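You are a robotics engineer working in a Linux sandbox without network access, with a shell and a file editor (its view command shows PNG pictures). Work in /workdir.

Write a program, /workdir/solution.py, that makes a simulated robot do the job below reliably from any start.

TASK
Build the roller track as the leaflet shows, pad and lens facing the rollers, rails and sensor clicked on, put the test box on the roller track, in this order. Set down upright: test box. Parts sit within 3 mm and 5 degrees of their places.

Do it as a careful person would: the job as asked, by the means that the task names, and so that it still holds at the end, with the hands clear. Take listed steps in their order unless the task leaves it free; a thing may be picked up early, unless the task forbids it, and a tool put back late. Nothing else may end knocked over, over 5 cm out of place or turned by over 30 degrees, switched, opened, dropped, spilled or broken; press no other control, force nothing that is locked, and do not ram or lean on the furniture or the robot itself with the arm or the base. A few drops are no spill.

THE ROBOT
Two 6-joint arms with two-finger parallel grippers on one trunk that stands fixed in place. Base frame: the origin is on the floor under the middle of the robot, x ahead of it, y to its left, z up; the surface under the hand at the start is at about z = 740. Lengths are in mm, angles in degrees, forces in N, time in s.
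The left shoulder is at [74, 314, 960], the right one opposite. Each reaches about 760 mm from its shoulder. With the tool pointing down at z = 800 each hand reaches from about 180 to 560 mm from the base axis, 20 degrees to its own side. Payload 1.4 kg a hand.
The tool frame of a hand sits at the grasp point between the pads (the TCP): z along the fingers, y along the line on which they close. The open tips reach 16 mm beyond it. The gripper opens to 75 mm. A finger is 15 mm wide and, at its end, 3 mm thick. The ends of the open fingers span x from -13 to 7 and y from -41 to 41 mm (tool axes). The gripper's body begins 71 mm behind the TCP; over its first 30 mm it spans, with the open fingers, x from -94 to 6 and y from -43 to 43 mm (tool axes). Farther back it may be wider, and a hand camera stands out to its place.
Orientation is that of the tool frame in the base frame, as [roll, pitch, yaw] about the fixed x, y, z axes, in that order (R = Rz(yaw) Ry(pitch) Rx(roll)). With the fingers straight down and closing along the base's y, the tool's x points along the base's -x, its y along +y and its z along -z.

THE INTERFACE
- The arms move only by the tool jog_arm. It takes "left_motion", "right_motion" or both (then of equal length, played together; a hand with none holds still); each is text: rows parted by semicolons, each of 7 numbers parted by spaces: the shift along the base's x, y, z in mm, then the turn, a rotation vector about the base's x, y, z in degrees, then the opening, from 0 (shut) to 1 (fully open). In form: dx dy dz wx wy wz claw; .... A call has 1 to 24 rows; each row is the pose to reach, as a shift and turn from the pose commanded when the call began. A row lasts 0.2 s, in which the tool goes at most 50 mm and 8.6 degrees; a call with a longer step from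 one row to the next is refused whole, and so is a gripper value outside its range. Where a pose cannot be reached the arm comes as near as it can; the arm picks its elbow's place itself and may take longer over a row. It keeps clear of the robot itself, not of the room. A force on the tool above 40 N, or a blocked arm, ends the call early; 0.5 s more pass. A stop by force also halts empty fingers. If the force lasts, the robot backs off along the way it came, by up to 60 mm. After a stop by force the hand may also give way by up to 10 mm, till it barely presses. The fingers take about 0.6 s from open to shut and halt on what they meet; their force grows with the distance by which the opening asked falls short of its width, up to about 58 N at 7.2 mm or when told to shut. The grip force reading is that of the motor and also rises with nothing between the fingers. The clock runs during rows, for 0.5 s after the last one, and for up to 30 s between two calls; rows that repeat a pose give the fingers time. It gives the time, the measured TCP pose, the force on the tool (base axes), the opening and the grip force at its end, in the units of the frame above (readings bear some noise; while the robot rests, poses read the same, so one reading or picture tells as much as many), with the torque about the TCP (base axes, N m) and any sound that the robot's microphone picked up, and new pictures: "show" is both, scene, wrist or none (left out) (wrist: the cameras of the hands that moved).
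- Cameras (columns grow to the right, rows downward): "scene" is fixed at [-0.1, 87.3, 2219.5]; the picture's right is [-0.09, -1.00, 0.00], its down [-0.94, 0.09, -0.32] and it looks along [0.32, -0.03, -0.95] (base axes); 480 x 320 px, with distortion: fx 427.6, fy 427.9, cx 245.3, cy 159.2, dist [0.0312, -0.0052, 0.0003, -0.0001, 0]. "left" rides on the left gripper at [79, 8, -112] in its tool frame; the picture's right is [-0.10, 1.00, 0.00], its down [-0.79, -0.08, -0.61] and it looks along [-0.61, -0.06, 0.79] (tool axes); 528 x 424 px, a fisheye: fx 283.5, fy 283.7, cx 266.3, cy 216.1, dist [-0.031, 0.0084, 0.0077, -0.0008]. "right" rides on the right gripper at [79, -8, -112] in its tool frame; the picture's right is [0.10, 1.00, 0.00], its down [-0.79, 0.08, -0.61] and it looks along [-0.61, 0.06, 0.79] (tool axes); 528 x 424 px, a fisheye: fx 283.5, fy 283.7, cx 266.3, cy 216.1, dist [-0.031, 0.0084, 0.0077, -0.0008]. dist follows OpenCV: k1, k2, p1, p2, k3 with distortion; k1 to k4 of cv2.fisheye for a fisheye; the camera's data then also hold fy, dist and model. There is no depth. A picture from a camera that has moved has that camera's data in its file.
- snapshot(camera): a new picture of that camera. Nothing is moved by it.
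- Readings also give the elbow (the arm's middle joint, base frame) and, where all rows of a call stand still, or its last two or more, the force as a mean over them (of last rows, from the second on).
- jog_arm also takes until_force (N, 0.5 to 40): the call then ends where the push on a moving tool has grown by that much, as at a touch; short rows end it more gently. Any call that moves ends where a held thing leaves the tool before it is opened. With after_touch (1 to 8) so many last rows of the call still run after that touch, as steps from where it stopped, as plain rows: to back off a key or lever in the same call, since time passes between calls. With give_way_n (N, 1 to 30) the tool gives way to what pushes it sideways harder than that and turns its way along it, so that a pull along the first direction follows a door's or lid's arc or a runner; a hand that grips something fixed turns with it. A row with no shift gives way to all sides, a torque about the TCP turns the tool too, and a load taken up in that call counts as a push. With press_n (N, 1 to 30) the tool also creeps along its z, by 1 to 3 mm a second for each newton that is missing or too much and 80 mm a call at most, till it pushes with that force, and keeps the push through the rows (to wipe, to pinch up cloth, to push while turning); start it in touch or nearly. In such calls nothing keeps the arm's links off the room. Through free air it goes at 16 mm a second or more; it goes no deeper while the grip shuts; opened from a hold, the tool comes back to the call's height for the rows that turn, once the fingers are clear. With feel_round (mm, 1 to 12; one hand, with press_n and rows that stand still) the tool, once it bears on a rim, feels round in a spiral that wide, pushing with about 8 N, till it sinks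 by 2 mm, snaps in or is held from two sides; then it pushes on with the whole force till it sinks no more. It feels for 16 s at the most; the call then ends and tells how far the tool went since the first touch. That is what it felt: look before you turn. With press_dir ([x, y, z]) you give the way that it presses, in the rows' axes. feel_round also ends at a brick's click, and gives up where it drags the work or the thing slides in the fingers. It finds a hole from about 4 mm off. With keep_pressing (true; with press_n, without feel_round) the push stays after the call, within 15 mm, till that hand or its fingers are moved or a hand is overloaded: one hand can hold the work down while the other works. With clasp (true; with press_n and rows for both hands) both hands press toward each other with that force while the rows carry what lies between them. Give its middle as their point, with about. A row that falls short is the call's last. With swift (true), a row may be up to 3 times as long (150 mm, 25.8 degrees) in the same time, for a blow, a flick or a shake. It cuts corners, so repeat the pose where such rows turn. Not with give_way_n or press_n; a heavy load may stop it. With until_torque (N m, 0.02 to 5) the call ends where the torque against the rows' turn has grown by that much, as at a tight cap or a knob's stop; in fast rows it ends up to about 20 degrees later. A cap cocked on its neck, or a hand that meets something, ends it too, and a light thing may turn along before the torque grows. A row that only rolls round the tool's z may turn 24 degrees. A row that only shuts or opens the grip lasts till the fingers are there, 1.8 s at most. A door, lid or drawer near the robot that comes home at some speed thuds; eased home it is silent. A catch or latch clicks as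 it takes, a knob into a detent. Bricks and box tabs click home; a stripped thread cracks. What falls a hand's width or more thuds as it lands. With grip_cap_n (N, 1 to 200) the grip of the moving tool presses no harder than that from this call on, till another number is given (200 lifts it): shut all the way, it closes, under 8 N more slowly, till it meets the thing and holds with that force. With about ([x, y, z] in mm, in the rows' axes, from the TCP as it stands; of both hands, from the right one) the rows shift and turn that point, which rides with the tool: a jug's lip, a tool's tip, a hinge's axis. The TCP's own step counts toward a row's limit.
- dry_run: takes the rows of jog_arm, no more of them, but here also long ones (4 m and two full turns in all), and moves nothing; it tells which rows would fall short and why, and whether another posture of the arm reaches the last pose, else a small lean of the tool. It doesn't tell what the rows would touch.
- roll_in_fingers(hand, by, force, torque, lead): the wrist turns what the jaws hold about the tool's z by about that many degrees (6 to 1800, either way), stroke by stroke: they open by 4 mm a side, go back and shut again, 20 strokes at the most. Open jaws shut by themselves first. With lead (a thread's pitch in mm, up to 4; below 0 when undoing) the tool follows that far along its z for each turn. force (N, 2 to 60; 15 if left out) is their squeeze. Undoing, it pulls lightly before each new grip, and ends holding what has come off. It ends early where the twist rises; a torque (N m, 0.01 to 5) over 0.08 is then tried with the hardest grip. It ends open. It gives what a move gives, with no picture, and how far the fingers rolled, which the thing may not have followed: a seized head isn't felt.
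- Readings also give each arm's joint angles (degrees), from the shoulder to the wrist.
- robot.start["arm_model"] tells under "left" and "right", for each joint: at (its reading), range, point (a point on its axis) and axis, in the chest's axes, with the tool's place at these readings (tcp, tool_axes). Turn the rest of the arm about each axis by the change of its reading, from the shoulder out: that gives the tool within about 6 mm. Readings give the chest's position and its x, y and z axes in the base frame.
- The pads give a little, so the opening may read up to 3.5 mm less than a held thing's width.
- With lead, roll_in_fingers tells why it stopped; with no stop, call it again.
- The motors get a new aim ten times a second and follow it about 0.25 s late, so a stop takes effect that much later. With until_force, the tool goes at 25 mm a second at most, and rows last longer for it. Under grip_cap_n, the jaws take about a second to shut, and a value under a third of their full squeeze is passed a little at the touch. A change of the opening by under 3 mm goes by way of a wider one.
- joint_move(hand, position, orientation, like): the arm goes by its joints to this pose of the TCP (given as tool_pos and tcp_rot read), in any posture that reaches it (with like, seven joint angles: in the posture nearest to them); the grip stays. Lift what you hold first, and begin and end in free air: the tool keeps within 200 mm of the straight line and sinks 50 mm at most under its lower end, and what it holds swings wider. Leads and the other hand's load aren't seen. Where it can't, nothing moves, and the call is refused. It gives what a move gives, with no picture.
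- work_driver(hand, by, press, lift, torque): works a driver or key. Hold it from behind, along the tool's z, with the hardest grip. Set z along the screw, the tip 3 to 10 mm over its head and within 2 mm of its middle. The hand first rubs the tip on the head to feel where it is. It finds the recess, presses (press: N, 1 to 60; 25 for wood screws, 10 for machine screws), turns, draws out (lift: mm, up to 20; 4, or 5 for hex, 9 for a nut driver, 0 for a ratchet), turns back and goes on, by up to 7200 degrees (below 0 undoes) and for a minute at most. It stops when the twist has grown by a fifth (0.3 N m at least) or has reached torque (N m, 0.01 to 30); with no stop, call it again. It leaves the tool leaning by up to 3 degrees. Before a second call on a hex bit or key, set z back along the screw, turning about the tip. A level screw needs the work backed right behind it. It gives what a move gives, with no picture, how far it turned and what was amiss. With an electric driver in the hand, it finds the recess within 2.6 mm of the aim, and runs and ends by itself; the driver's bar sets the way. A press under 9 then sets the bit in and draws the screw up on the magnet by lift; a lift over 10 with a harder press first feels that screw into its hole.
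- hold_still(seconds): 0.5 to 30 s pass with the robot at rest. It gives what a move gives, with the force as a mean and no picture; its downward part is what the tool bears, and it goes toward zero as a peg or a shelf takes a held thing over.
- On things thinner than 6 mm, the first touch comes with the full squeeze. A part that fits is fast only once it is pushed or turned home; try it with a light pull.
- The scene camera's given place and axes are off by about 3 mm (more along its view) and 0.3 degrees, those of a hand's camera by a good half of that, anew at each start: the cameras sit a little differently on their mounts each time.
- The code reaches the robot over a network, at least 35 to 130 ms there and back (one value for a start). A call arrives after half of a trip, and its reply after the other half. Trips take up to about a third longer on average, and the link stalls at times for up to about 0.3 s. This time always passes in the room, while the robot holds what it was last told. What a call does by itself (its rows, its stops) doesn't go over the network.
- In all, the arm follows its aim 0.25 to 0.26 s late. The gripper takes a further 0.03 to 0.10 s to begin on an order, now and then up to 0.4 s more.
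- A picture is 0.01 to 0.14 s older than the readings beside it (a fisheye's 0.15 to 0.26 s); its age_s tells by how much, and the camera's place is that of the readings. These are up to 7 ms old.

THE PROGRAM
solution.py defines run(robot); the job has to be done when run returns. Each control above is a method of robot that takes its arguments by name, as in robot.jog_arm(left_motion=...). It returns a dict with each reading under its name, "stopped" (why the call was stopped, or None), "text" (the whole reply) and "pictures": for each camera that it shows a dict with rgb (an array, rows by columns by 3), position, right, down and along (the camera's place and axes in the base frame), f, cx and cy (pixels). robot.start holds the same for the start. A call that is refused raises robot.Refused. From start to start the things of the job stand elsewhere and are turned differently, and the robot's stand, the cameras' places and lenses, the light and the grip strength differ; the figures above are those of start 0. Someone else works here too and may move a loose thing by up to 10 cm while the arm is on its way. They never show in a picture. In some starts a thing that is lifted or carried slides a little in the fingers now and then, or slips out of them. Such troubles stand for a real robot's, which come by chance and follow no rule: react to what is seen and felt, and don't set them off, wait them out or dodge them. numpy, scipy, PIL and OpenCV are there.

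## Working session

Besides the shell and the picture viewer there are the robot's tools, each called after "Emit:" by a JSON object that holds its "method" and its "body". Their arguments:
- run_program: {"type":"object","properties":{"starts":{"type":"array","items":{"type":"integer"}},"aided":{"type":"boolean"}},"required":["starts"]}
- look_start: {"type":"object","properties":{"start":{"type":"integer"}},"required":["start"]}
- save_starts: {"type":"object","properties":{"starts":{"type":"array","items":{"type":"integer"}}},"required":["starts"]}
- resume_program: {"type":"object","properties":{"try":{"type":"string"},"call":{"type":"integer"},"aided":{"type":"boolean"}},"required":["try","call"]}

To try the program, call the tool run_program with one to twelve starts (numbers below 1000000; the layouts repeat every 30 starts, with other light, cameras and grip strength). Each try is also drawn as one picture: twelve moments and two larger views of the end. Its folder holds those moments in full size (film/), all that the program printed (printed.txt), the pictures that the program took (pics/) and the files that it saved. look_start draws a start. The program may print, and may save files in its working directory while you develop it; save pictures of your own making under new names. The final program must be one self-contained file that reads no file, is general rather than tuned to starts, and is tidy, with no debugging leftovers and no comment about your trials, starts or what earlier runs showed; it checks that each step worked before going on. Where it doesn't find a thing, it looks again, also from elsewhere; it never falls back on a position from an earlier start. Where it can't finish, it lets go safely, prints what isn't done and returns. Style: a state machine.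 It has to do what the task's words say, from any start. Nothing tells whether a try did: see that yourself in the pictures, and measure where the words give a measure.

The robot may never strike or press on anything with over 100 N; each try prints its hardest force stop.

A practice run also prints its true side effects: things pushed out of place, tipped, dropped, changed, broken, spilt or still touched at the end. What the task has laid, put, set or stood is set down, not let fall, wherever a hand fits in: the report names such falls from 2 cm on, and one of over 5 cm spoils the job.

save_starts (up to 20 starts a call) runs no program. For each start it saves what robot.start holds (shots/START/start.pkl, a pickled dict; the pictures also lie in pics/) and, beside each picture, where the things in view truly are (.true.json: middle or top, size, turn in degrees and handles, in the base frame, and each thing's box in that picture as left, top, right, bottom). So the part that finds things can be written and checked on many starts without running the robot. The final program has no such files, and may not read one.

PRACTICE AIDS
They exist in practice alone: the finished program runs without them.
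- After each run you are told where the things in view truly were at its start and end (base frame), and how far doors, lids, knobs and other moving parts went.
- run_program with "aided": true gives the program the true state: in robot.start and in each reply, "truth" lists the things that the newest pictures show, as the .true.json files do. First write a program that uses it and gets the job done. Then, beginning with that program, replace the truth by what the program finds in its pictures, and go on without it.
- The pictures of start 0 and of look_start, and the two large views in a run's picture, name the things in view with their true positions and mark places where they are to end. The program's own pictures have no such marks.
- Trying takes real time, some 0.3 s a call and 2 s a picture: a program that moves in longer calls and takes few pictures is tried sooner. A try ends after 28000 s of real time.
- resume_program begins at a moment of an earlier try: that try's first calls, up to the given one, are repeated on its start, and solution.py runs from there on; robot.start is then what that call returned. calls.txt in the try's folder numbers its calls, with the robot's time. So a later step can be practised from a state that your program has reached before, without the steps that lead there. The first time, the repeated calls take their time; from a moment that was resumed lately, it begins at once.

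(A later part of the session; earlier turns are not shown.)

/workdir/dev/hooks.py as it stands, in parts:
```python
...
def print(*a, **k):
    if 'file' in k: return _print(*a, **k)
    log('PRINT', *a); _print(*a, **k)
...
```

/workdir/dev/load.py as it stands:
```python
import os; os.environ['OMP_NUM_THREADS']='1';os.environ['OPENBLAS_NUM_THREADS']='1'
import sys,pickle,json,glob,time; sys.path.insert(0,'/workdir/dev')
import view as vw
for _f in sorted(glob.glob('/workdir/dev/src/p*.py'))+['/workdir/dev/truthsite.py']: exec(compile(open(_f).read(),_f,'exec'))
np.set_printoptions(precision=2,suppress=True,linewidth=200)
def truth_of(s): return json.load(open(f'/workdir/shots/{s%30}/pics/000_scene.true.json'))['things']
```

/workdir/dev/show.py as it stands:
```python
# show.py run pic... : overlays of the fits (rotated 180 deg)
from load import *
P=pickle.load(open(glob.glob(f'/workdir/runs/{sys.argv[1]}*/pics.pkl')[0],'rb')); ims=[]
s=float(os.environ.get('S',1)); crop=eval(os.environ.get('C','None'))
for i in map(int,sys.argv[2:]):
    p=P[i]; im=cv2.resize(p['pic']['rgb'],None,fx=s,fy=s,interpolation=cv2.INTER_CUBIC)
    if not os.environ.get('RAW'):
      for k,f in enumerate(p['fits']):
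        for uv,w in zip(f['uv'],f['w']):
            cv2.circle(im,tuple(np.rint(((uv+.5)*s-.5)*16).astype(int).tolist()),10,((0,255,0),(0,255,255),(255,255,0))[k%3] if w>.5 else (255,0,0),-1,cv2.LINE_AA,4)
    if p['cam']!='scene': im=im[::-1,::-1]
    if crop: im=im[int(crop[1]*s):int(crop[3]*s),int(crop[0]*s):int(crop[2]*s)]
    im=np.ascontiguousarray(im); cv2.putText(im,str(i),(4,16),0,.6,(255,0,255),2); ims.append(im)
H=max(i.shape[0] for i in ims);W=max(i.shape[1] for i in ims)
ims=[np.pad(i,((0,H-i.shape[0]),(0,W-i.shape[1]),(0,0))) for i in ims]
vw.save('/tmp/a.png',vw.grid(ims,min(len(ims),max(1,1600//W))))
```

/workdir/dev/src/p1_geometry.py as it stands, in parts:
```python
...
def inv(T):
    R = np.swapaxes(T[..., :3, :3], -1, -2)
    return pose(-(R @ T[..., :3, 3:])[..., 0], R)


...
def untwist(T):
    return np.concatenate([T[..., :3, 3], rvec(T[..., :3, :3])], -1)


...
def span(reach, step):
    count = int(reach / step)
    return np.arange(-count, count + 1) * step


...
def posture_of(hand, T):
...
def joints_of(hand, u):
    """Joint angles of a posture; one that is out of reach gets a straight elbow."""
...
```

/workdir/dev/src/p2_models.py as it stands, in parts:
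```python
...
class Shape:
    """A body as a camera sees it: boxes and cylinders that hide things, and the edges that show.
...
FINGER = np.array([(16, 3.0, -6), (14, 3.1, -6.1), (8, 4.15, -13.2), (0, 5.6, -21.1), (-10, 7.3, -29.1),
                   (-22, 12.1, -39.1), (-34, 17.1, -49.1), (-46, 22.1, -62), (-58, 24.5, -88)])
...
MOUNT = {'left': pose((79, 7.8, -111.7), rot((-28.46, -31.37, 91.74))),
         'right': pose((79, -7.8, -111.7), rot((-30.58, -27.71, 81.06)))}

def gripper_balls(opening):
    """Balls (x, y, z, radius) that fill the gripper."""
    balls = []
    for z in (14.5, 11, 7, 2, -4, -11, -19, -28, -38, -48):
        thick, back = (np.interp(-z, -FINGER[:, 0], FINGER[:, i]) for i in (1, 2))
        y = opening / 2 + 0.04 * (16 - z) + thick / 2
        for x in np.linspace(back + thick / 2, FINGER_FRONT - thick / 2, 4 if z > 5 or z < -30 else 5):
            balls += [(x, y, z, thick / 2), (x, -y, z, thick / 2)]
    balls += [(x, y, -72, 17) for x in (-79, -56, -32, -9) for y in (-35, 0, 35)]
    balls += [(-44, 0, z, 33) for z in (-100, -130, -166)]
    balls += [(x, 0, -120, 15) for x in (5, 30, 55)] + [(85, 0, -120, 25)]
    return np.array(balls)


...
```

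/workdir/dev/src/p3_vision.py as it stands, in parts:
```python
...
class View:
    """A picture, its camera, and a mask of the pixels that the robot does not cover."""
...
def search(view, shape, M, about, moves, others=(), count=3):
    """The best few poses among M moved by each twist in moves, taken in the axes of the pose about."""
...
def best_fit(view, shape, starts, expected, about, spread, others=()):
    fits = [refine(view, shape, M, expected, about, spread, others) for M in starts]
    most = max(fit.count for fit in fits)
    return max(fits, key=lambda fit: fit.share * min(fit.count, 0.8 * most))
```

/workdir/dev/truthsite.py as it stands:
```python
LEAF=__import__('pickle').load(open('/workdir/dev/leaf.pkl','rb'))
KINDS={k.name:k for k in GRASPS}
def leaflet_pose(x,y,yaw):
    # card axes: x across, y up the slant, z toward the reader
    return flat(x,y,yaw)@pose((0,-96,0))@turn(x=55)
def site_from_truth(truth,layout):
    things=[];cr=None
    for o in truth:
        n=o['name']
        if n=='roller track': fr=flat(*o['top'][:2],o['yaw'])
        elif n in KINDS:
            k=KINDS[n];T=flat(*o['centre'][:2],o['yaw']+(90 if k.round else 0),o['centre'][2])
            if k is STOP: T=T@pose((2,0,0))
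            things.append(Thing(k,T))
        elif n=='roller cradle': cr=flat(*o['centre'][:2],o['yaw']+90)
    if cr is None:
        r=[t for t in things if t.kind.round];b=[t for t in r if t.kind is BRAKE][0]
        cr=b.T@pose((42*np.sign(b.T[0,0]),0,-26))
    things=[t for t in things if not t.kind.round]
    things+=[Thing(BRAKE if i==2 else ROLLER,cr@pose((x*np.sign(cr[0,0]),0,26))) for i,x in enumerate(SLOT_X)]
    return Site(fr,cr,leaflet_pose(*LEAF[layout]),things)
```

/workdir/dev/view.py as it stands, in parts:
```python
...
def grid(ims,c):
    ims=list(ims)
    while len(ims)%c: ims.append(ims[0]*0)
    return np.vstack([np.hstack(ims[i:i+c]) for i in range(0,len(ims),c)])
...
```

```bash
cd /workdir/runs; f=009_start24; tail -n +61 $f/log.txt | grep -v -e 'STATE [cgbsr]' | awk '/rail/{r=1} r||!/fit n/' | cut -c7-170 | grep -v 'fit n[23][0-9][0-9][0-9] 0.[67]'
```

```text
 181s c62 p22 align [ 0.5 -1.5 -3.7 -0.   0.1  0. ]
 185s c64 p23 align [ 0.4 -1.5 -1.8 -0.3  0.2 -0.1]
 189s c66 p24 align [ 0.7  0.2 -0.9  1.2  0.2  0.3]
 194s c68 p25 down -1 [-0.3  0.1  9.3  0.4 -0.1  0.4] [ 1.7  1.5  7.9  0.5 -0.2  0.5]
 201s c71 p26 seated [ 0.2 -0.9 -0.8 -0.4 -0.  -0. ]
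 201s c71 p26 STATE approach track roller left seat [415.9 211.1 766. ] [405.  -49.  783.5] grasp [0. 0. 3.] [ 0.  -0.1 -1. ]
 242s c84 p31 align [ 2.1  2.6  1.8  0.1 -0.1  0.1]
 247s c86 p32 align [-1.7 -1.4 -7.5 -0.2  0.4  0.2]
 252s c88 p33 align [-1.  -1.6 -3.9 -0.2  0.2  0. ]
 257s c90 p34 align [ 2.6  1.4  4.1  0.1 -0.1  0. ]
 262s c92 p35 align [ 1.2  0.4  0.2  0.6 -0.1  0.2]
 268s c94 p36 down -1 [-0.2  1.6  4.6  0.6 -0.4  0.1] [ 0.2  1.3  5.5  0.2 -0.3 -0.3]
 276s c97 p37 seated [ 0.5  1.1 -0.6 -0.4 -0.  -0.1]
 276s c97 p37 STATE approach track roller left seat [457.2 209.  766. ] [405.   -7.  783.5] grasp [0. 0. 3.] [ 0.  0. -1.]
 318s c111 p42 align [-0.7  0.4  3.8  0.7 -0.1  0.2]
 323s c113 p43 align [ 0.8 -0.6  2.2  0.2 -0.5 -0.1]
 329s c115 p44 down -1 [-0.1 -0.6 -0.3 -0.2  0.3 -0. ] [-0.3 -0.6 -0.2 -0.5  0.1 -0.1]
 336s c118 p45 seated [ 0.2 -0.7 -0.4 -0.5 -0.  -0.2]
 336s c118 p45 STATE approach track roller left seat [204.3 215.1 766. ] [405.   35.  783.5] grasp [0. 0. 9.] [ 0.  0. -1.]
 371s c129 p49 align [1.1 2.2 1.7 0.2 0.1 0.3]
 376s c131 p50 align [-1.4 -1.4 -2.2 -0.3  0.5  0.2]
 380s c133 p51 align [-1.2 -1.3 -2.3 -0.3  0.4 -0. ]
 384s c135 p52 align [-0.5 -0.6 -1.8 -0.3  0.3 -0. ]
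 390s c137 p53 down -1 [ 0.2  2.   4.8  0.5 -0.2  0. ] [ 0.6  3.2  3.4  2.3 -0.4  0.2]
 398s c140 p54 seated [ 1.6  2.2 -1.8 -0.  -0.   1.4]
 398s c140 p54 STATE approach brake roller right seat [286.5 216.  766. ] [ 405.  -175.   783.5] grasp [  0. -22.   3.] [ 0.   0.4 -0.9]
 431s c153 p58 align [ 4.1  1.6  3.3  0.6  0.1 -1. ]
 436s c155 p59 align [ 1.5 -0.6 -0.6  0.1 -0.1 -0.2]
 441s c157 p60 down -1 [-1.   2.2  0.1  0.1 -0.2 -0. ] [-0.5  3.3 -0.   0.4 -0.1 -0.1]
 448s c160 p61 seated [-0.1  0.2 -0.6 -0.4  0.  -0.2]
 448s c160 p61 STATE approach guide rail right seat [ 266. -192.  753.] [472.  -91.  810.5] grasp [-30.   0.   8.] [ 0.1  0.  -1. ]
 455s c162 p62    fit n672 0.87 of 441 [ 1.2  4.3 -0.4 -0.3  0.3  0.5]
 459s c164 p63    fit n672 0.86 of 400 [-0.5  0.6 -0.5 -0.   0.   0. ]
 470s c169 p64    fit n672 0.80 of 112 [-0.2 -2.9  0.6 -0.   0.2 -0.2]
 471s c169 p64    fit n3404 0.80 of 1078 [-2.2 -2.4  1.   0.1  0.2 -0.2]
 477s c171 p65    fit n672 0.81 of 115 [-0.1 -0.1  0.6  0.   0.1  0.1]
 477s c171 p65    fit n3404 0.80 of 1044 [-0.8  0.4 -0.4  0.2 -0.1 -0.1]
 477s c171 p65 align [ 0.4  2.6  2.2 -0.2  0.1 -0.2]
 481s c173 p66    fit n672 0.80 of 115 [ 0.   0.  -0.1  0.   0.   0. ]
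 481s c173 p66    fit n3404 0.80 of 975 [-1.2  0.2 -0.3  0.1 -0.  -0.2]
 481s c173 p66 align [ 2.5 -1.2 -6.6 -0.5 -0.2 -0. ]
 484s c175 p67    fit n672 0.81 of 115 [-0.2  0.  -0.1 -0.  -0.2 -0. ]
 485s c175 p67    fit n3404 0.80 of 1006 [-0.3  0.3 -0.2  0.   0.   0.1]
 485s c175 p67 align [ 0.4 -0.9 -2.7 -0.3  0.1  0.1]
 488s c177 p68    fit n672 0.82 of 115 [ 0.2 -0.   0.  -0.   0.   0. ]
 488s c177 p68    fit n3404 0.81 of 1030 [ 0.1 -0.1 -0.4  0.   0.  -0. ]
 488s c177 p68 align [-0.7  0.8  0.9 -0.1  0.1  0.1]
 492s c179 p69    fit n672 0.81 of 115 [-0.1  0.   0.2  0.   0.   0. ]
 492s c179 p69    fit n3404 0.80 of 1029 [ 0.3 -0.2  0.5 -0.  -0.   0.1]
 492s c179 p69 align [-0.9  1.1  0.1  0.2  0.   0.1]
 495s c181 p70    fit n672 0.81 of 115 [ 0.1 -0.  -0.1 -0.   0.   0. ]
 496s c181 p70 align [-0.1 -0.7  1.   0.3 -0.   0. ]
 499s c183 p71    fit n672 0.82 of 115 [-0.1  0.   0.   0.  -0.   0. ]
 499s c183 p71 align [-0.2 -0.8  1.   0.3 -0.   0. ]
 503s c185 p72    fit n672 0.81 of 115 [ 0.2  0.  -0.1 -0.   0.1 -0. ]
 503s c185 p72    fit n3404 0.81 of 1032 [ 0.9 -0.  -0.1  0.1 -0.1  0.1]
 503s c185 p72 align [-1.3  0.9  2.3  0.1  0.   0.1]
 507s c187 p73    fit n672 0.82 of 114 [-0.3  0.   0.  -0.  -0.1 -0. ]
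 507s c187 p73    fit n3404 0.80 of 999 [ 0.3 -0.4 -0.1 -0.  -0.   0. ]
 507s c187 p73 down 10.5 [-0.5  0.5 13.8  0.3  0.1  0.1] [-1.1  0.  13.8  0.3  0.3  0.1]
 511s c189 p74    fit n672 0.78 of 115 [ 0.1 -0.   0.1  0.   0.   0. ]
 511s c189 p74    fit n3404 0.81 of 901 [ 0.4  0.2 -0.1  0.1 -0.   0.1]
 511s c189 p74 down 0 [-0.7  0.3  0.8  0.   0.  -0.1] [-1.1  0.5  0.6 -0.  -0.  -0. ]
 514s c190 p74 REPLY None ['heard: snap']
 516s c191 p75    fit n672 0.80 of 116 [ 0.1 -0.  -0.1  0.   0.3  0. ]
 516s c191 p75    fit n3404 0.80 of 881 [-0.1  0.7  0.9 -0.1 -0.1  0. ]
 516s c191 p75 press 4 [-1.1 -0.6 -3.5 -0.3 -0.2  0. ] [-0.7  0.2 -2.8 -0.3 -0.6 -0. ] ['right_wrist_force: [0.2, 0.4, 2.0]']
 520s c193 p76    fit n672 0.80 of 116 [ 0.1 -0.  -0.1  0.   0.   0. ]
 520s c193 p76    fit n3404 0.81 of 881 [-0.2  0.3  0.4 -0.1 -0.1  0. ]
 520s c193 p76 press 8 [-0.9 -0.1 -3.2 -0.4 -0.5 -0. ] [-0.7  0.3 -2.7 -0.3 -0.6 -0. ] ['right_wrist_force: [0.5, 0.4, 6.1]']
 524s c195 p77    fit n672 0.79 of 115 [-0.2 -0.  -0.3 -0.  -0.2 -0. ]
 524s c195 p77    fit n3404 0.81 of 877 [-0.3  0.4  1.2 -0.2  0.  -0.1]
 524s c195 p77 press 12 [-1.1 -0.3 -3.8 -0.2 -0.5  0.1] [-0.8  0.3 -2.1  0.1 -0.3 -0. ] ['right_wrist_force: [-2.0, -0.2, 9.8]']
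 528s c197 p78    fit n672 0.78 of 114 [ 0.  -0.  -0.1  0.  -0.   0. ]
 528s c197 p78    fit n3404 0.81 of 877 [ 0.6  0.2  0.7 -0.1  0.   0.1]
 528s c197 p78 press 16 [-0.3  0.1 -2.9 -0.  -0.3 -0.1] [-0.7  0.3 -2.   0.1 -0.2 -0.1] ['right_wrist_force: [2.9, 1.1, 13.6]']
 532s c199 p79    fit n672 0.79 of 114 [-0. -0. -0.  0. -0.  0.]
 532s c199 p79    fit n3404 0.81 of 877 [ 0.4  1.   1.  -0.3  0.  -0. ]
 532s c199 p79 press 20 [-0.5 -0.8 -3.  -0.2 -0.2 -0. ] [-0.7  0.4 -2.   0.  -0.2 -0.1] ['right_wrist_force: [-2.0, 0.5, 17.4]']
 535s c201 p80    fit n672 0.79 of 115 [-0.  -0.  -0.1 -0.  -0.1 -0. ]
 535s c201 p80    fit n3404 0.80 of 878 [-0.2  0.2  1.  -0.1  0.  -0. ]
 535s c201 p80 press 25 [-1.   0.1 -2.9 -0.1 -0.2 -0.1] [-0.8  0.4 -1.8  0.1 -0.1 -0.1] ['right_wrist_force: [1.0, 1.9, 21.6]']
 539s c203 p81    fit n672 0.79 of 114 [ 0.  0. -0.  0.  0.  0.]
 539s c203 p81    fit n3404 0.81 of 877 [ 1.   2.4  2.4 -0.5  0.1  0.1]
 539s c203 p81 press 30 [-0.2 -2.  -4.5 -0.7 -0.2 -0.1] [-0.8  0.4 -2.  -0.2 -0.1 -0. ] ['right_wrist_force: [-1.4, 0.3, 25.3]']
 547s c207 p82    fit n672 0.86 of 297 [-0.2 -1.9 -0.3  0.1  0.7 -0.3]
 547s c207 p82 seated [-0.2 -1.9 -0.3  0.1  0.7 -0.3]
 547s c207 p82 STATE approach guide rail right seat [378.  82. 753.] [338.  -91.  810.5] grasp [-30.   0.   8.] [-0.3  0.  -1. ]
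 552s c209 p83    fit n672 0.86 of 314 [-2.2  1.3 -1.6  0.6  0.  -0.1]
 556s c211 p84    fit n672 0.84 of 329 [-0.3  0.6 -0.9  0.4 -0.   0.2]
 565s c216 p85    fit n672 0.86 of 127 [-1.8 -2.8 -0.5  0.2  0.3  0.7]
 567s c216 p85    fit n4076 0.76 of 1001 [-3.7 -5.7 -2.4  0.8 -1.  -0.2]
 571s c218 p86    fit n672 0.84 of 125 [ 0.7 -0.1 -0.7  0.  -0.3  0. ]
 571s c218 p86    fit n4076 0.79 of 795 [-0.2 -0.   1.4 -0.3 -0.  -0. ]
 571s c218 p86 align [ 0.4  0.1  3.9  0.5  0.6 -0.1]
 575s c220 p87    fit n672 0.84 of 126 [ 0.1  0.   0.1 -0.   0.1 -0.1]
 575s c220 p87    fit n4076 0.79 of 849 [-1.8 -0.3 -1.1  0.4  0.2 -0.1]
 575s c220 p87 align [ 2.4 -1.2 -2.  -0.4  0.1  0.2]
 578s c222 p88    fit n672 0.84 of 126 [ 0.  -0.  -0.1 -0.   0.  -0. ]
 578s c222 p88    fit n4076 0.79 of 793 [-0.1 -0.9 -0.6 -0.1 -0.1 -0.1]
 578s c222 p88 align [ 0.8 -0.  -1.3 -0.1  0.1 -0.2]
 581s c224 p89    fit n672 0.83 of 126 [-0.   0.   0.1 -0.  -0.  -0. ]
 581s c224 p89    fit n4076 0.79 of 783 [-0.3  1.   0.2 -0.1  0.1 -0.1]
 581s c224 p89 align [ 0.9  0.7 -1.1  0.   0.  -0.2]
 584s c226 p90    fit n672 0.85 of 126 [ 0.1 -0.  -0.2 -0.  -0.  -0. ]
 585s c226 p90    fit n4076 0.78 of 792 [-0.1 -0.   0.1 -0.  -0.   0. ]
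 585s c226 p90 align [-0.3  0.1 -0.   0.  -0.  -0.1]
 589s c228 p91    fit n672 0.82 of 127 [ 0.1 -0.   0.1 -0.  -0.1 -0. ]
 589s c228 p91    fit n4076 0.79 of 754 [ 0.3 -0.1 -0.  -0.  -0.  -0. ]
 589s c228 p91 down 10.5 [-0.8  1.4 14.5  0.1 -0.1  0.2] [-0.9  1.3 14.4  0.1 -0.   0.2]
 593s c230 p92    fit n672 0.84 of 127 [ 0.2 -0.   0.  -0.   0.1 -0.1]
 593s c230 p92    fit n4076 0.80 of 755 [ 0.6 -0.4  0.9 -0.1 -0.1  0.1]
 593s c230 p92 down 0 [-0.7  1.4 12.9  0.6  0.2 -0. ] [-0.8  1.1 13.9  0.7  0.   0.2]
 596s c232 p93    fit n672 0.82 of 127 [-0.1  0.   0.  -0.   0.  -0. ]
 596s c232 p93    fit n4076 0.80 of 755 [ 0.6 -0.   0.3 -0.   0.   0.2]
 596s c232 p93 press 4 [-0.3  1.1 13.5  0.6  0.   0. ] [-0.8  1.1 14.   0.7 -0.   0.2] ['right_wrist_force: [0.5, 1.0, 13.7]']
 600s c234 p94    fit n672 0.82 of 127 [ 0.1 -0.  -0.1 -0.   0.1 -0. ]
 600s c234 p94    fit n4076 0.79 of 755 [-0.6  1.   0.7 -0.1  0.  -0.1]
 600s c234 p94 press 8 [-1.6  0.2 13.4  1.  -0.   0.3] [-0.7  1.1 14.1  1.1 -0.1  0.2] ['right_wrist_force: [0.5, 1.4, 17.2]']
 603s c236 p95    fit n672 0.83 of 127 [ 0.1 -0.  -0.1 -0.   0.  -0. ]
 603s c236 p95    fit n4076 0.80 of 755 [0.4 0.1 0.4 0.  0.  0.1]
 603s c236 p95 press 12 [-0.4  1.  13.6  1.1 -0.1  0.1] [-0.6  1.2 14.1  1.1 -0.1  0.2] ['right_wrist_force: [1.1, 1.9, 19.1]']
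 606s c238 p96    fit n672 0.83 of 127 [ 0.1  0.  -0.  -0.  -0.  -0. ]
 607s c238 p96    fit n4076 0.80 of 755 [ 0.4  2.   1.3 -0.4  0.2 -0.1]
 607s c238 p96 press 16 [-0.5 -0.8 12.8  0.8 -0.3  0.4] [-0.5  1.1 14.   1.2 -0.   0.2] ['right_wrist_force: [0.2, 0.2, 23.8]']
 610s c240 p97    fit n672 0.83 of 127 [ 0.1 -0.  -0.  -0.   0.  -0. ]
 610s c240 p97    fit n4076 0.80 of 755 [ 1.2  1.3  0.9 -0.3  0.1  0.1]
 610s c240 p97 press 20 [ 0.4 -0.2 12.8  0.9 -0.2  0.2] [-0.4  1.1 14.1  1.1 -0.   0.2] ['right_wrist_force: [0.3, 0.7, 26.6]']
 613s c242 p98    fit n672 0.83 of 127 [ 0.1 -0.  -0.1 -0.  -0.  -0. ]
 613s c242 p98    fit n4076 0.80 of 755 [ 2.9  0.6  3.3 -0.5  0.4  0.3]
 613s c242 p98 press 25 [ 1.6  0.4 10.3  0.6 -0.5  0. ] [-0.3  1.1 14.   1.1 -0.   0.2] ['right_wrist_force: [0.8, 0.2, 28.8]']
 617s c244 p99    fit n672 0.84 of 127 [ 0.1 -0.  -0.1 -0.   0.  -0. ]
 617s c244 p99    fit n4076 0.80 of 753 [-0.6  1.9  0.8 -0.3  0.1 -0.2]
 617s c244 p99 press 30 [-1.1 -0.8 13.4  0.8 -0.1  0.4] [-0.2  1.1 14.1  1.1 -0.   0.2] ['right_wrist_force: [-1.5, -1.8, 31.9]']
 624s c248 p100    fit n4076 0.64 of 1130 [ -0.9  -4.  -10.8   0.9  -1.   -0.5]
 624s c248 p100    fit n672 0.71 of 320 [-0.3 -1.9  2.8  0.  -0.3  0.3]
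 624s c248 p100 seated [-0.3 -1.9  2.8  0.  -0.3  0.3]
 624s c248 p100 STATE approach end stop right seat [ 474.  -413.6  771. ] [ 405.  -252.   798.5] grasp [-2.  0. 21.] [ 0.  0. -1.]
 630s c251 p101    fit n548 0.84 of 218 [-11.1   1.9  -0.9  -0.3   0.2   0.1]
 633s c253 p102    fit n548 0.85 of 181 [-0.4 -0.4 -1.   0.4  0.4  0. ]
 642s c258 p103    fit n548 0.81 of 115 [ 1.3 -3.  -2.3  0.1 -1.1 -0.1]
 643s c258 p103    fit n4748 0.71 of 1671 [ 5.2 -0.2  0.1  0.1  0.4 -0.3]
 647s c260 p104    fit n548 0.82 of 112 [-0.1 -0.  -0.1  0.1 -0.2  0. ]
 648s c260 p104    fit n4748 0.70 of 1450 [ 0.3  0.3 -0.2  0.1 -0.3  0. ]
 648s c260 p104 align [ 0.4  1.9  3.8  0.3 -0.3  0.2]
 651s c262 p105    fit n548 0.83 of 110 [ 0.  -0.  -0.   0.1  0.  -0. ]
 651s c262 p105    fit n4748 0.72 of 1417 [-0.  -0.6 -0.1 -0.  -0.1  0. ]
 651s c262 p105 align [-0.9 -0.   0.1  0.1 -0.   0.1]
 655s c264 p106    fit n548 0.83 of 110 [-0.1 -0.   0.2  0.1 -0.1  0. ]
 655s c264 p106    fit n4748 0.70 of 1136 [-1.6  0.3  0.  -0.1  0.3 -0.1]
 655s c264 p106 down -1 [ 0.7  0.7  2.2  0.2 -0.3 -0.1] [ 1.1 -0.7  2.   0.6 -0.6 -0.1]
 660s c267 p107    fit n4748 0.70 of 1734 [ 2.4 -1.3  0.3  0.1  0.2  0.2]
 660s c267 p107    fit n548 0.84 of 183 [ 0.1  0.1  0.3  0.4 -0.7  0. ]
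 660s c267 p107 seated [ 0.1  0.1  0.3  0.4 -0.7  0. ]
 662s c267 p107 STATE approach photo sensor right seat [ 205. -204.  765.] [ 505.  -154.   822.3] grasp [ 0.  -0.5 15. ] [ 0.  0. -1.]
 666s c269 p108    fit n312 0.84 of 236 [-0.4  3.1 -2.  -0.2 -0.3 -0.6]
 667s c270 p108 PRINT grasp: the right arm stopped: out of reach
 667s c270 p108 END
```

```bash
cd /workdir/dev; cat > /tmp/t.py <<'E'
import sys; sys.path.insert(0,'/workdir/dev')
from load import *
P=pickle.load(open('/workdir/runs/009_start24/pics.pkl','rb'))
for rng in (range(30,37),range(64,74),range(85,92)):
  prev=None
  for i in rng:
    p=P[i];h=p['cam'];J=lambda T:joints_of(h,posture_of(h,T))
    a,r,t=J(p['aim']),J(p['read']),J(p['T']@inv(p['mount']))
    if prev: print(i,'dAim',(a-prev[0])[:5],'dRead',(r-prev[1])[:5],'lead',(a-r)[:5],'true-read',(t-r)[:5])
    prev=(a,r,t)
print({k:v for k,v in P[65]['pic'].items() if k in('age_s',)})
E
python3 /tmp/t.py; S=1.5 python3 show.py 009 73 82 91 100
```

```text
31 dAim [ 0.44  2.17  3.77 -6.4   0.16] dRead [ 0.59  2.68  2.38 -5.7   0.36] lead [ 0.01 -0.16  0.83 -0.71 -0.25] true-read [-1.11  1.15 -2.06  2.97 -0.65]
32 dAim [ 0.02 -0.51  1.36 -0.67 -0.03] dRead [-0.12 -0.08  2.   -1.22 -0.16] lead [ 0.15 -0.59  0.19 -0.16 -0.12] true-read [-0.98  1.22 -2.    2.96 -0.52]
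33 dAim [-0.02 -0.48 -0.83  0.85 -0.18] dRead [ 0.14 -0.23 -0.52  0.69 -0.08] lead [-0.01 -0.84 -0.12 -0.   -0.22] true-read [-1.11  1.27 -1.93  2.87 -0.66]
34 dAim [-0.06 -0.1  -0.7   0.52 -0.1 ] dRead [ 0.06 -0.16 -1.36  0.82  0.03] lead [-0.13 -0.77  0.54 -0.29 -0.35] true-read [-1.09  1.46 -2.51  3.41 -0.6 ]
35 dAim [-0.12 -0.28  1.48 -1.1  -0.02] dRead [-0.12 -0.08  1.02 -0.72 -0.1 ] lead [-0.13 -0.97  1.   -0.67 -0.28] true-read [-0.99  1.2  -2.01  2.92 -0.56]
36 dAim [-0.19  2.36  1.38 -3.19 -0.37] dRead [-0.28  1.42  1.82 -3.37 -0.23] lead [-0.04 -0.03  0.57 -0.49 -0.42] true-read [-0.92  1.14 -2.08  3.   -0.48]
65 dAim [ 0.26  2.05  3.35 -5.97  0.19] dRead [ 0.09  2.2   2.29 -5.16 -0.01] lead [ 0.16  0.14  0.44 -0.75  0.28] true-read [-0.79  2.4  -3.4   4.38 -0.5 ]
66 dAim [ 0.25 -0.54  1.49 -1.14  0.16] dRead [ 0.17 -0.11  2.17 -1.76  0.07] lead [ 0.24 -0.29 -0.24 -0.12  0.38] true-read [-0.96  2.41 -3.32  4.38 -0.52]
67 dAim [ 0.24 -0.52 -0.63  0.56  0.08] dRead [ 0.25 -0.26 -0.46  0.47  0.03] lead [ 0.23 -0.55 -0.4  -0.03  0.43] true-read [-1.02  2.48 -3.38  4.39 -0.55]
68 dAim [ 0.09 -0.24 -0.21  0.17  0.24] dRead [ 0.07 -0.06 -0.84  0.63  0.13] lead [ 0.25 -0.72  0.22 -0.5   0.54] true-read [-1.    2.53 -3.37  4.33 -0.58]
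69 dAim [ 0.01 -0.21  0.58 -0.39  0.11] dRead [-0.02 -0.02  0.3  -0.47  0.09] lead [ 0.27 -0.92  0.49 -0.42  0.56] true-read [-0.94  2.47 -3.39  4.41 -0.53]
70 dAim [-0.06 -0.18  0.33 -0.01 -0.06] dRead [-0.07 -0.41  0.57 -0.08 -0.03] lead [ 0.28 -0.68  0.25 -0.35  0.52] true-read [-0.82  2.22 -2.99  4.05 -0.45]
71 dAim [-0.11  0.45 -0.56  0.35 -0.15] dRead [ 0.09  0.07 -0.07  0.05  0.09] lead [ 0.08 -0.3  -0.24 -0.05  0.28] true-read [-0.9   2.16 -2.93  4.03 -0.53]
72 dAim [-0.11  0.45 -0.56  0.34 -0.12] dRead [-0.15  0.33 -0.88  0.57 -0.24] lead [ 0.13 -0.19  0.09 -0.27  0.4 ] true-read [-0.76  2.4  -3.36  4.33 -0.45]
73 dAim [-0.1   0.49  1.6  -1.99 -0.02] dRead [-0.07  0.09  1.53 -1.84 -0.01] lead [ 0.1   0.21  0.16 -0.43  0.39] true-read [-0.7   2.26 -3.13  4.21 -0.43]
86 dAim [-0.32  1.44  4.3  -7.36 -0.4 ] dRead [-0.25  1.05  4.25 -7.29 -0.49] lead [-0.06 -0.01  0.02  0.04  0.22] true-read [-0.76  1.34 -1.71  3.58  0.23]
87 dAim [ 0.13  1.06 -0.47  0.14  0.13] dRead [ 0.08  0.81 -0.05 -0.06  0.07] lead [-0.01  0.24 -0.41  0.24  0.29] true-read [-1.08  1.42 -1.48  3.5  -0.21]
88 dAim [ 0.33  0.09 -0.61  0.21  0.42] dRead [ 0.01  0.22 -0.6   0.12  0.1 ] lead [ 0.31  0.11 -0.42  0.33  0.6 ] true-read [-0.9   1.35 -1.23  3.27  0.02]
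89 dAim [ 0.15 -0.05 -0.25  0.3   0.08] dRead [ 0.13  0.07 -0.14  0.2   0.16] lead [ 0.33 -0.   -0.53  0.43  0.52] true-read [-1.07  1.32 -1.21  3.15 -0.05]
90 dAim [ 0.2  -0.09 -0.15  0.25  0.01] dRead [ 0.26  0.   -0.23  0.18  0.06] lead [ 0.26 -0.1  -0.44  0.5   0.47] true-read [-1.08  1.3  -1.18  3.16 -0.03]
91 dAim [-0.03  0.81  0.9  -1.64 -0.05] dRead [-0.    0.65  0.09 -0.68  0.05] lead [ 0.24  0.06  0.36 -0.46  0.38] true-read [-1.02  1.3  -1.24  3.19  0.04]
{'age_s': 0.224}
```

View /tmp/a.png

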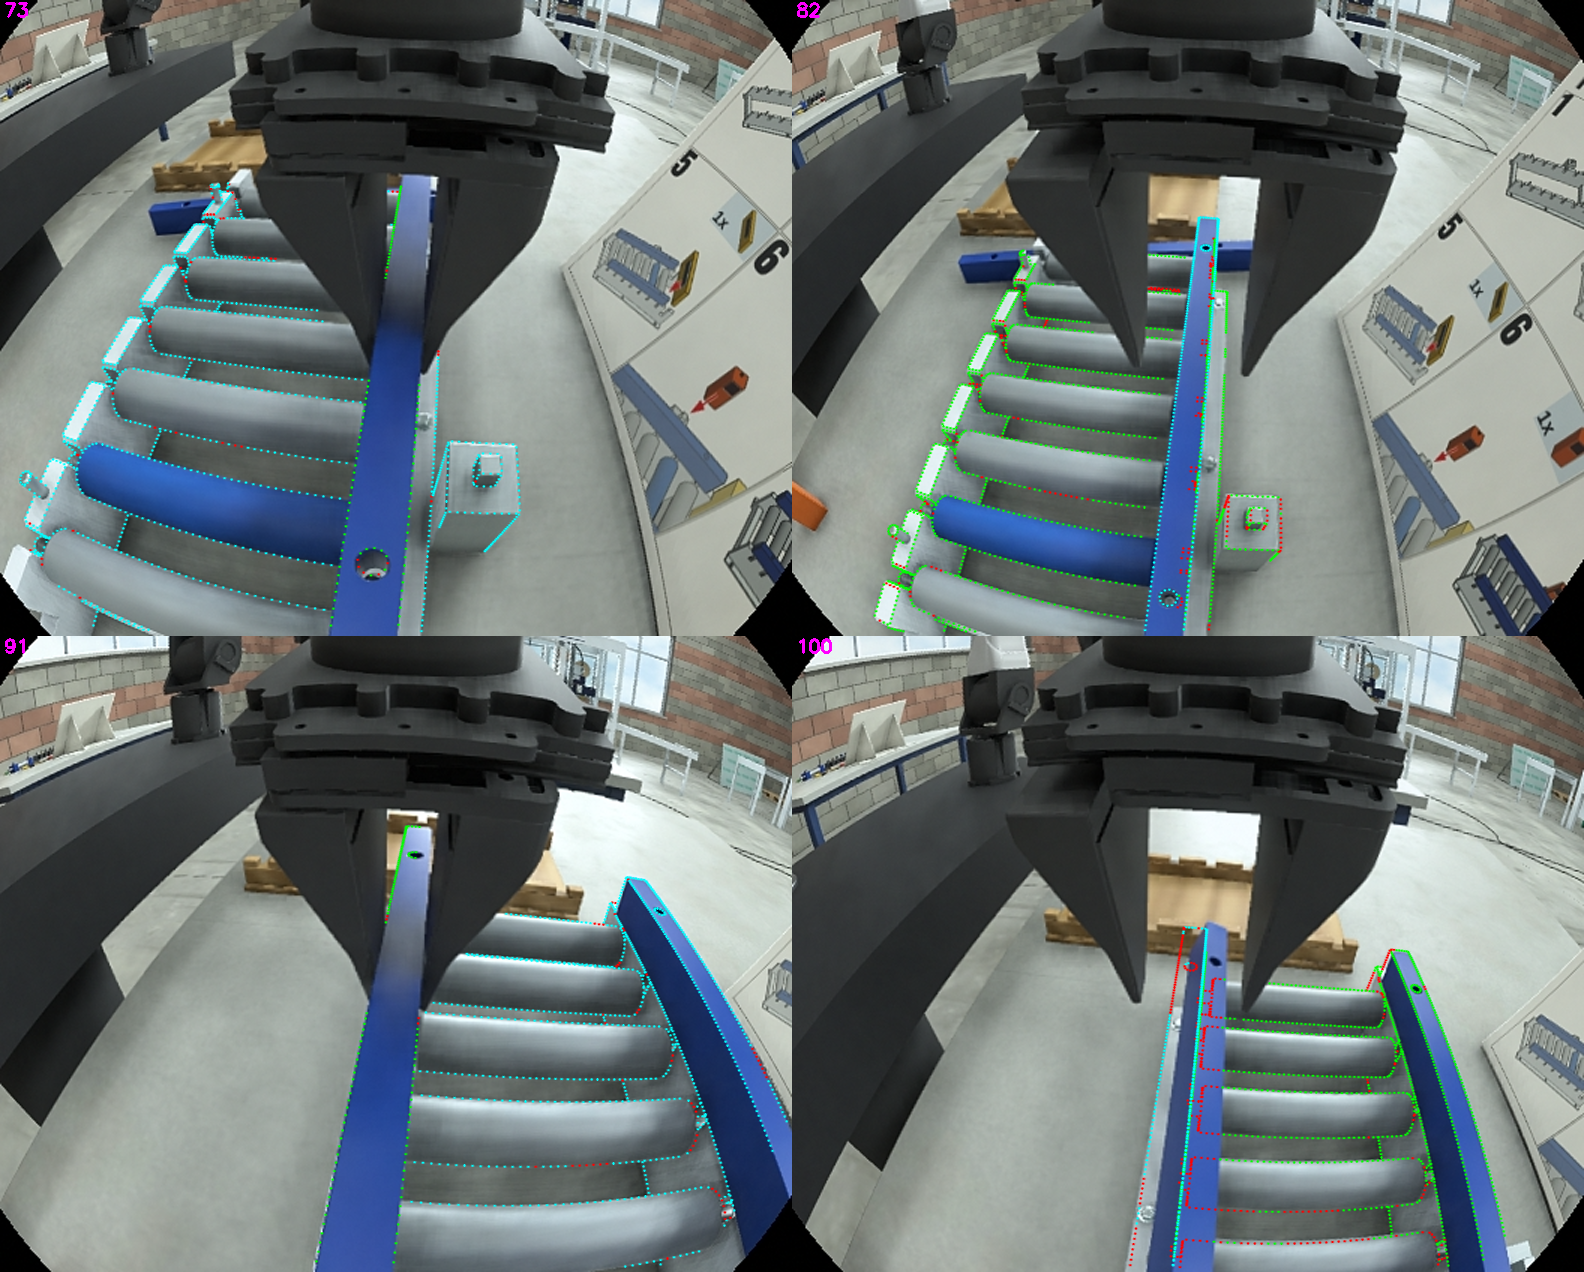

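```bash
cd /workdir/dev; python3 - <<'E'
s=open('src/p2_models.py').read()
s=s.replace('''def gripper_balls(''','''def finger_shape(opening):
    """The edges of the fingers that stand out against the table."""
    lines = []
    for s in (1, -1):
        outer = [(6, s * (opening / 2 + thick), z) for z, thick, _ in FINGER[1:-1]]
        back = [(x, s * (opening / 2 + 0.04 * (16 - z)), z) for z, _, x in FINGER[1:-2]]
        tip = [(3, s * (opening / 2 + 0.5), 21.3), (3, s * (opening / 2 + 2), 21.3)]
        lines += [*zip(outer, outer[1:]), *zip(back, back[1:])] + 4 * [tip]
    return Shape(lines=lines, step=1.5)


def gripper_balls(''')
open('src/p2_models.py','w').write(s)
E
cat > /tmp/t.py <<'E'
import sys; sys.path.insert(0,'/workdir/dev')
from load import *
P=pickle.load(open('/workdir/runs/009_start24/pics.pkl','rb'))
for i in (1,3,10,58,62,66,82,84,88,101,105,2,11,15,17,18):
    p=P[i];h=p['cam'];v=View(p['pic']);M=inv(MOUNT[h])
    S=finger_shape(p['opening'])
    st=search(v,S,M,np.eye(4),grid(span(3,1),span(3,1),span(3,1.5),[0],[0],[0]))
    f=best_fit(v,S,[M]+st,M,np.eye(4),(1.2,1.2,1.2,.12,.12,.12))
    print(i,h,p['opening'],round(f.share,2),f.count,untwist(M@inv(f.M)),(inv(f.M)-MOUNT[h])[:3,3])
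E
python3 /tmp/t.py;  S=4 C="(200,290,370,424)" python3 show.py 009 73 78
```

```text
1 right 75.1 0.84 178 [ 2.5   0.94  1.   -0.    0.08  0.02] [-1.1   2.62  0.22]
3 right 36.0 0.82 178 [ 2.55  0.98  0.57 -0.01  0.07  0.01] [-0.87  2.65 -0.15]
10 right 35.4 0.82 178 [ 2.54  1.03  1.22 -0.01  0.07  0.01] [-1.3   2.68  0.33]
58 right 23.9 0.7 178 [ 2.58  0.99  0.28 -0.02  0.07  0.  ] [-0.69  2.67 -0.39]
62 right 33.9 0.82 178 [ 2.55  1.01  0.55 -0.01  0.08  0.01] [-0.88  2.65 -0.18]
66 right 13.3 0.7 178 [ 2.57  1.    0.4  -0.02  0.07  0.01] [-0.78  2.66 -0.3 ]
82 right 34.5 0.78 178 [ 2.55  1.01  0.39 -0.02  0.07  0.01] [-0.78  2.64 -0.31]
84 right 34.5 0.81 178 [ 2.6   0.94  0.32 -0.01  0.07  0.02] [-0.69  2.68 -0.32]
88 right 13.7 0.74 178 [ 2.55  0.82 -0.05 -0.01  0.07 -0.  ] [-0.37  2.6  -0.55]
101 right 38.3 0.83 178 [ 2.55  1.01  1.01 -0.01  0.07  0.01] [-1.16  2.68  0.18]
105 right 17.1 0.72 178 [ 2.59  0.96  0.29 -0.01  0.07  0.01] [-0.68  2.67 -0.35]
2 left 74.9 0.84 178 [-0.07  1.14 -1.4  -0.02 -0.    0.01] [-0.04 -0.07 -1.8 ]
11 left 35.8 0.76 178 [-0.17  1.19 -0.84 -0.02  0.01  0.02] [-0.41 -0.21 -1.39]
15 left 23.9 0.68 178 [-0.16  0.84 -0.43 -0.02  0.01  0.01] [-0.38 -0.2  -0.85]
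17 left 35.8 0.8 178 [-0.12  1.02 -1.11 -0.02  0.01  0.02] [-0.12 -0.13 -1.51]
18 left 35.8 0.75 178 [-0.16  1.2  -1.06 -0.02  0.01  0.02] [-0.28 -0.19 -1.58]
```

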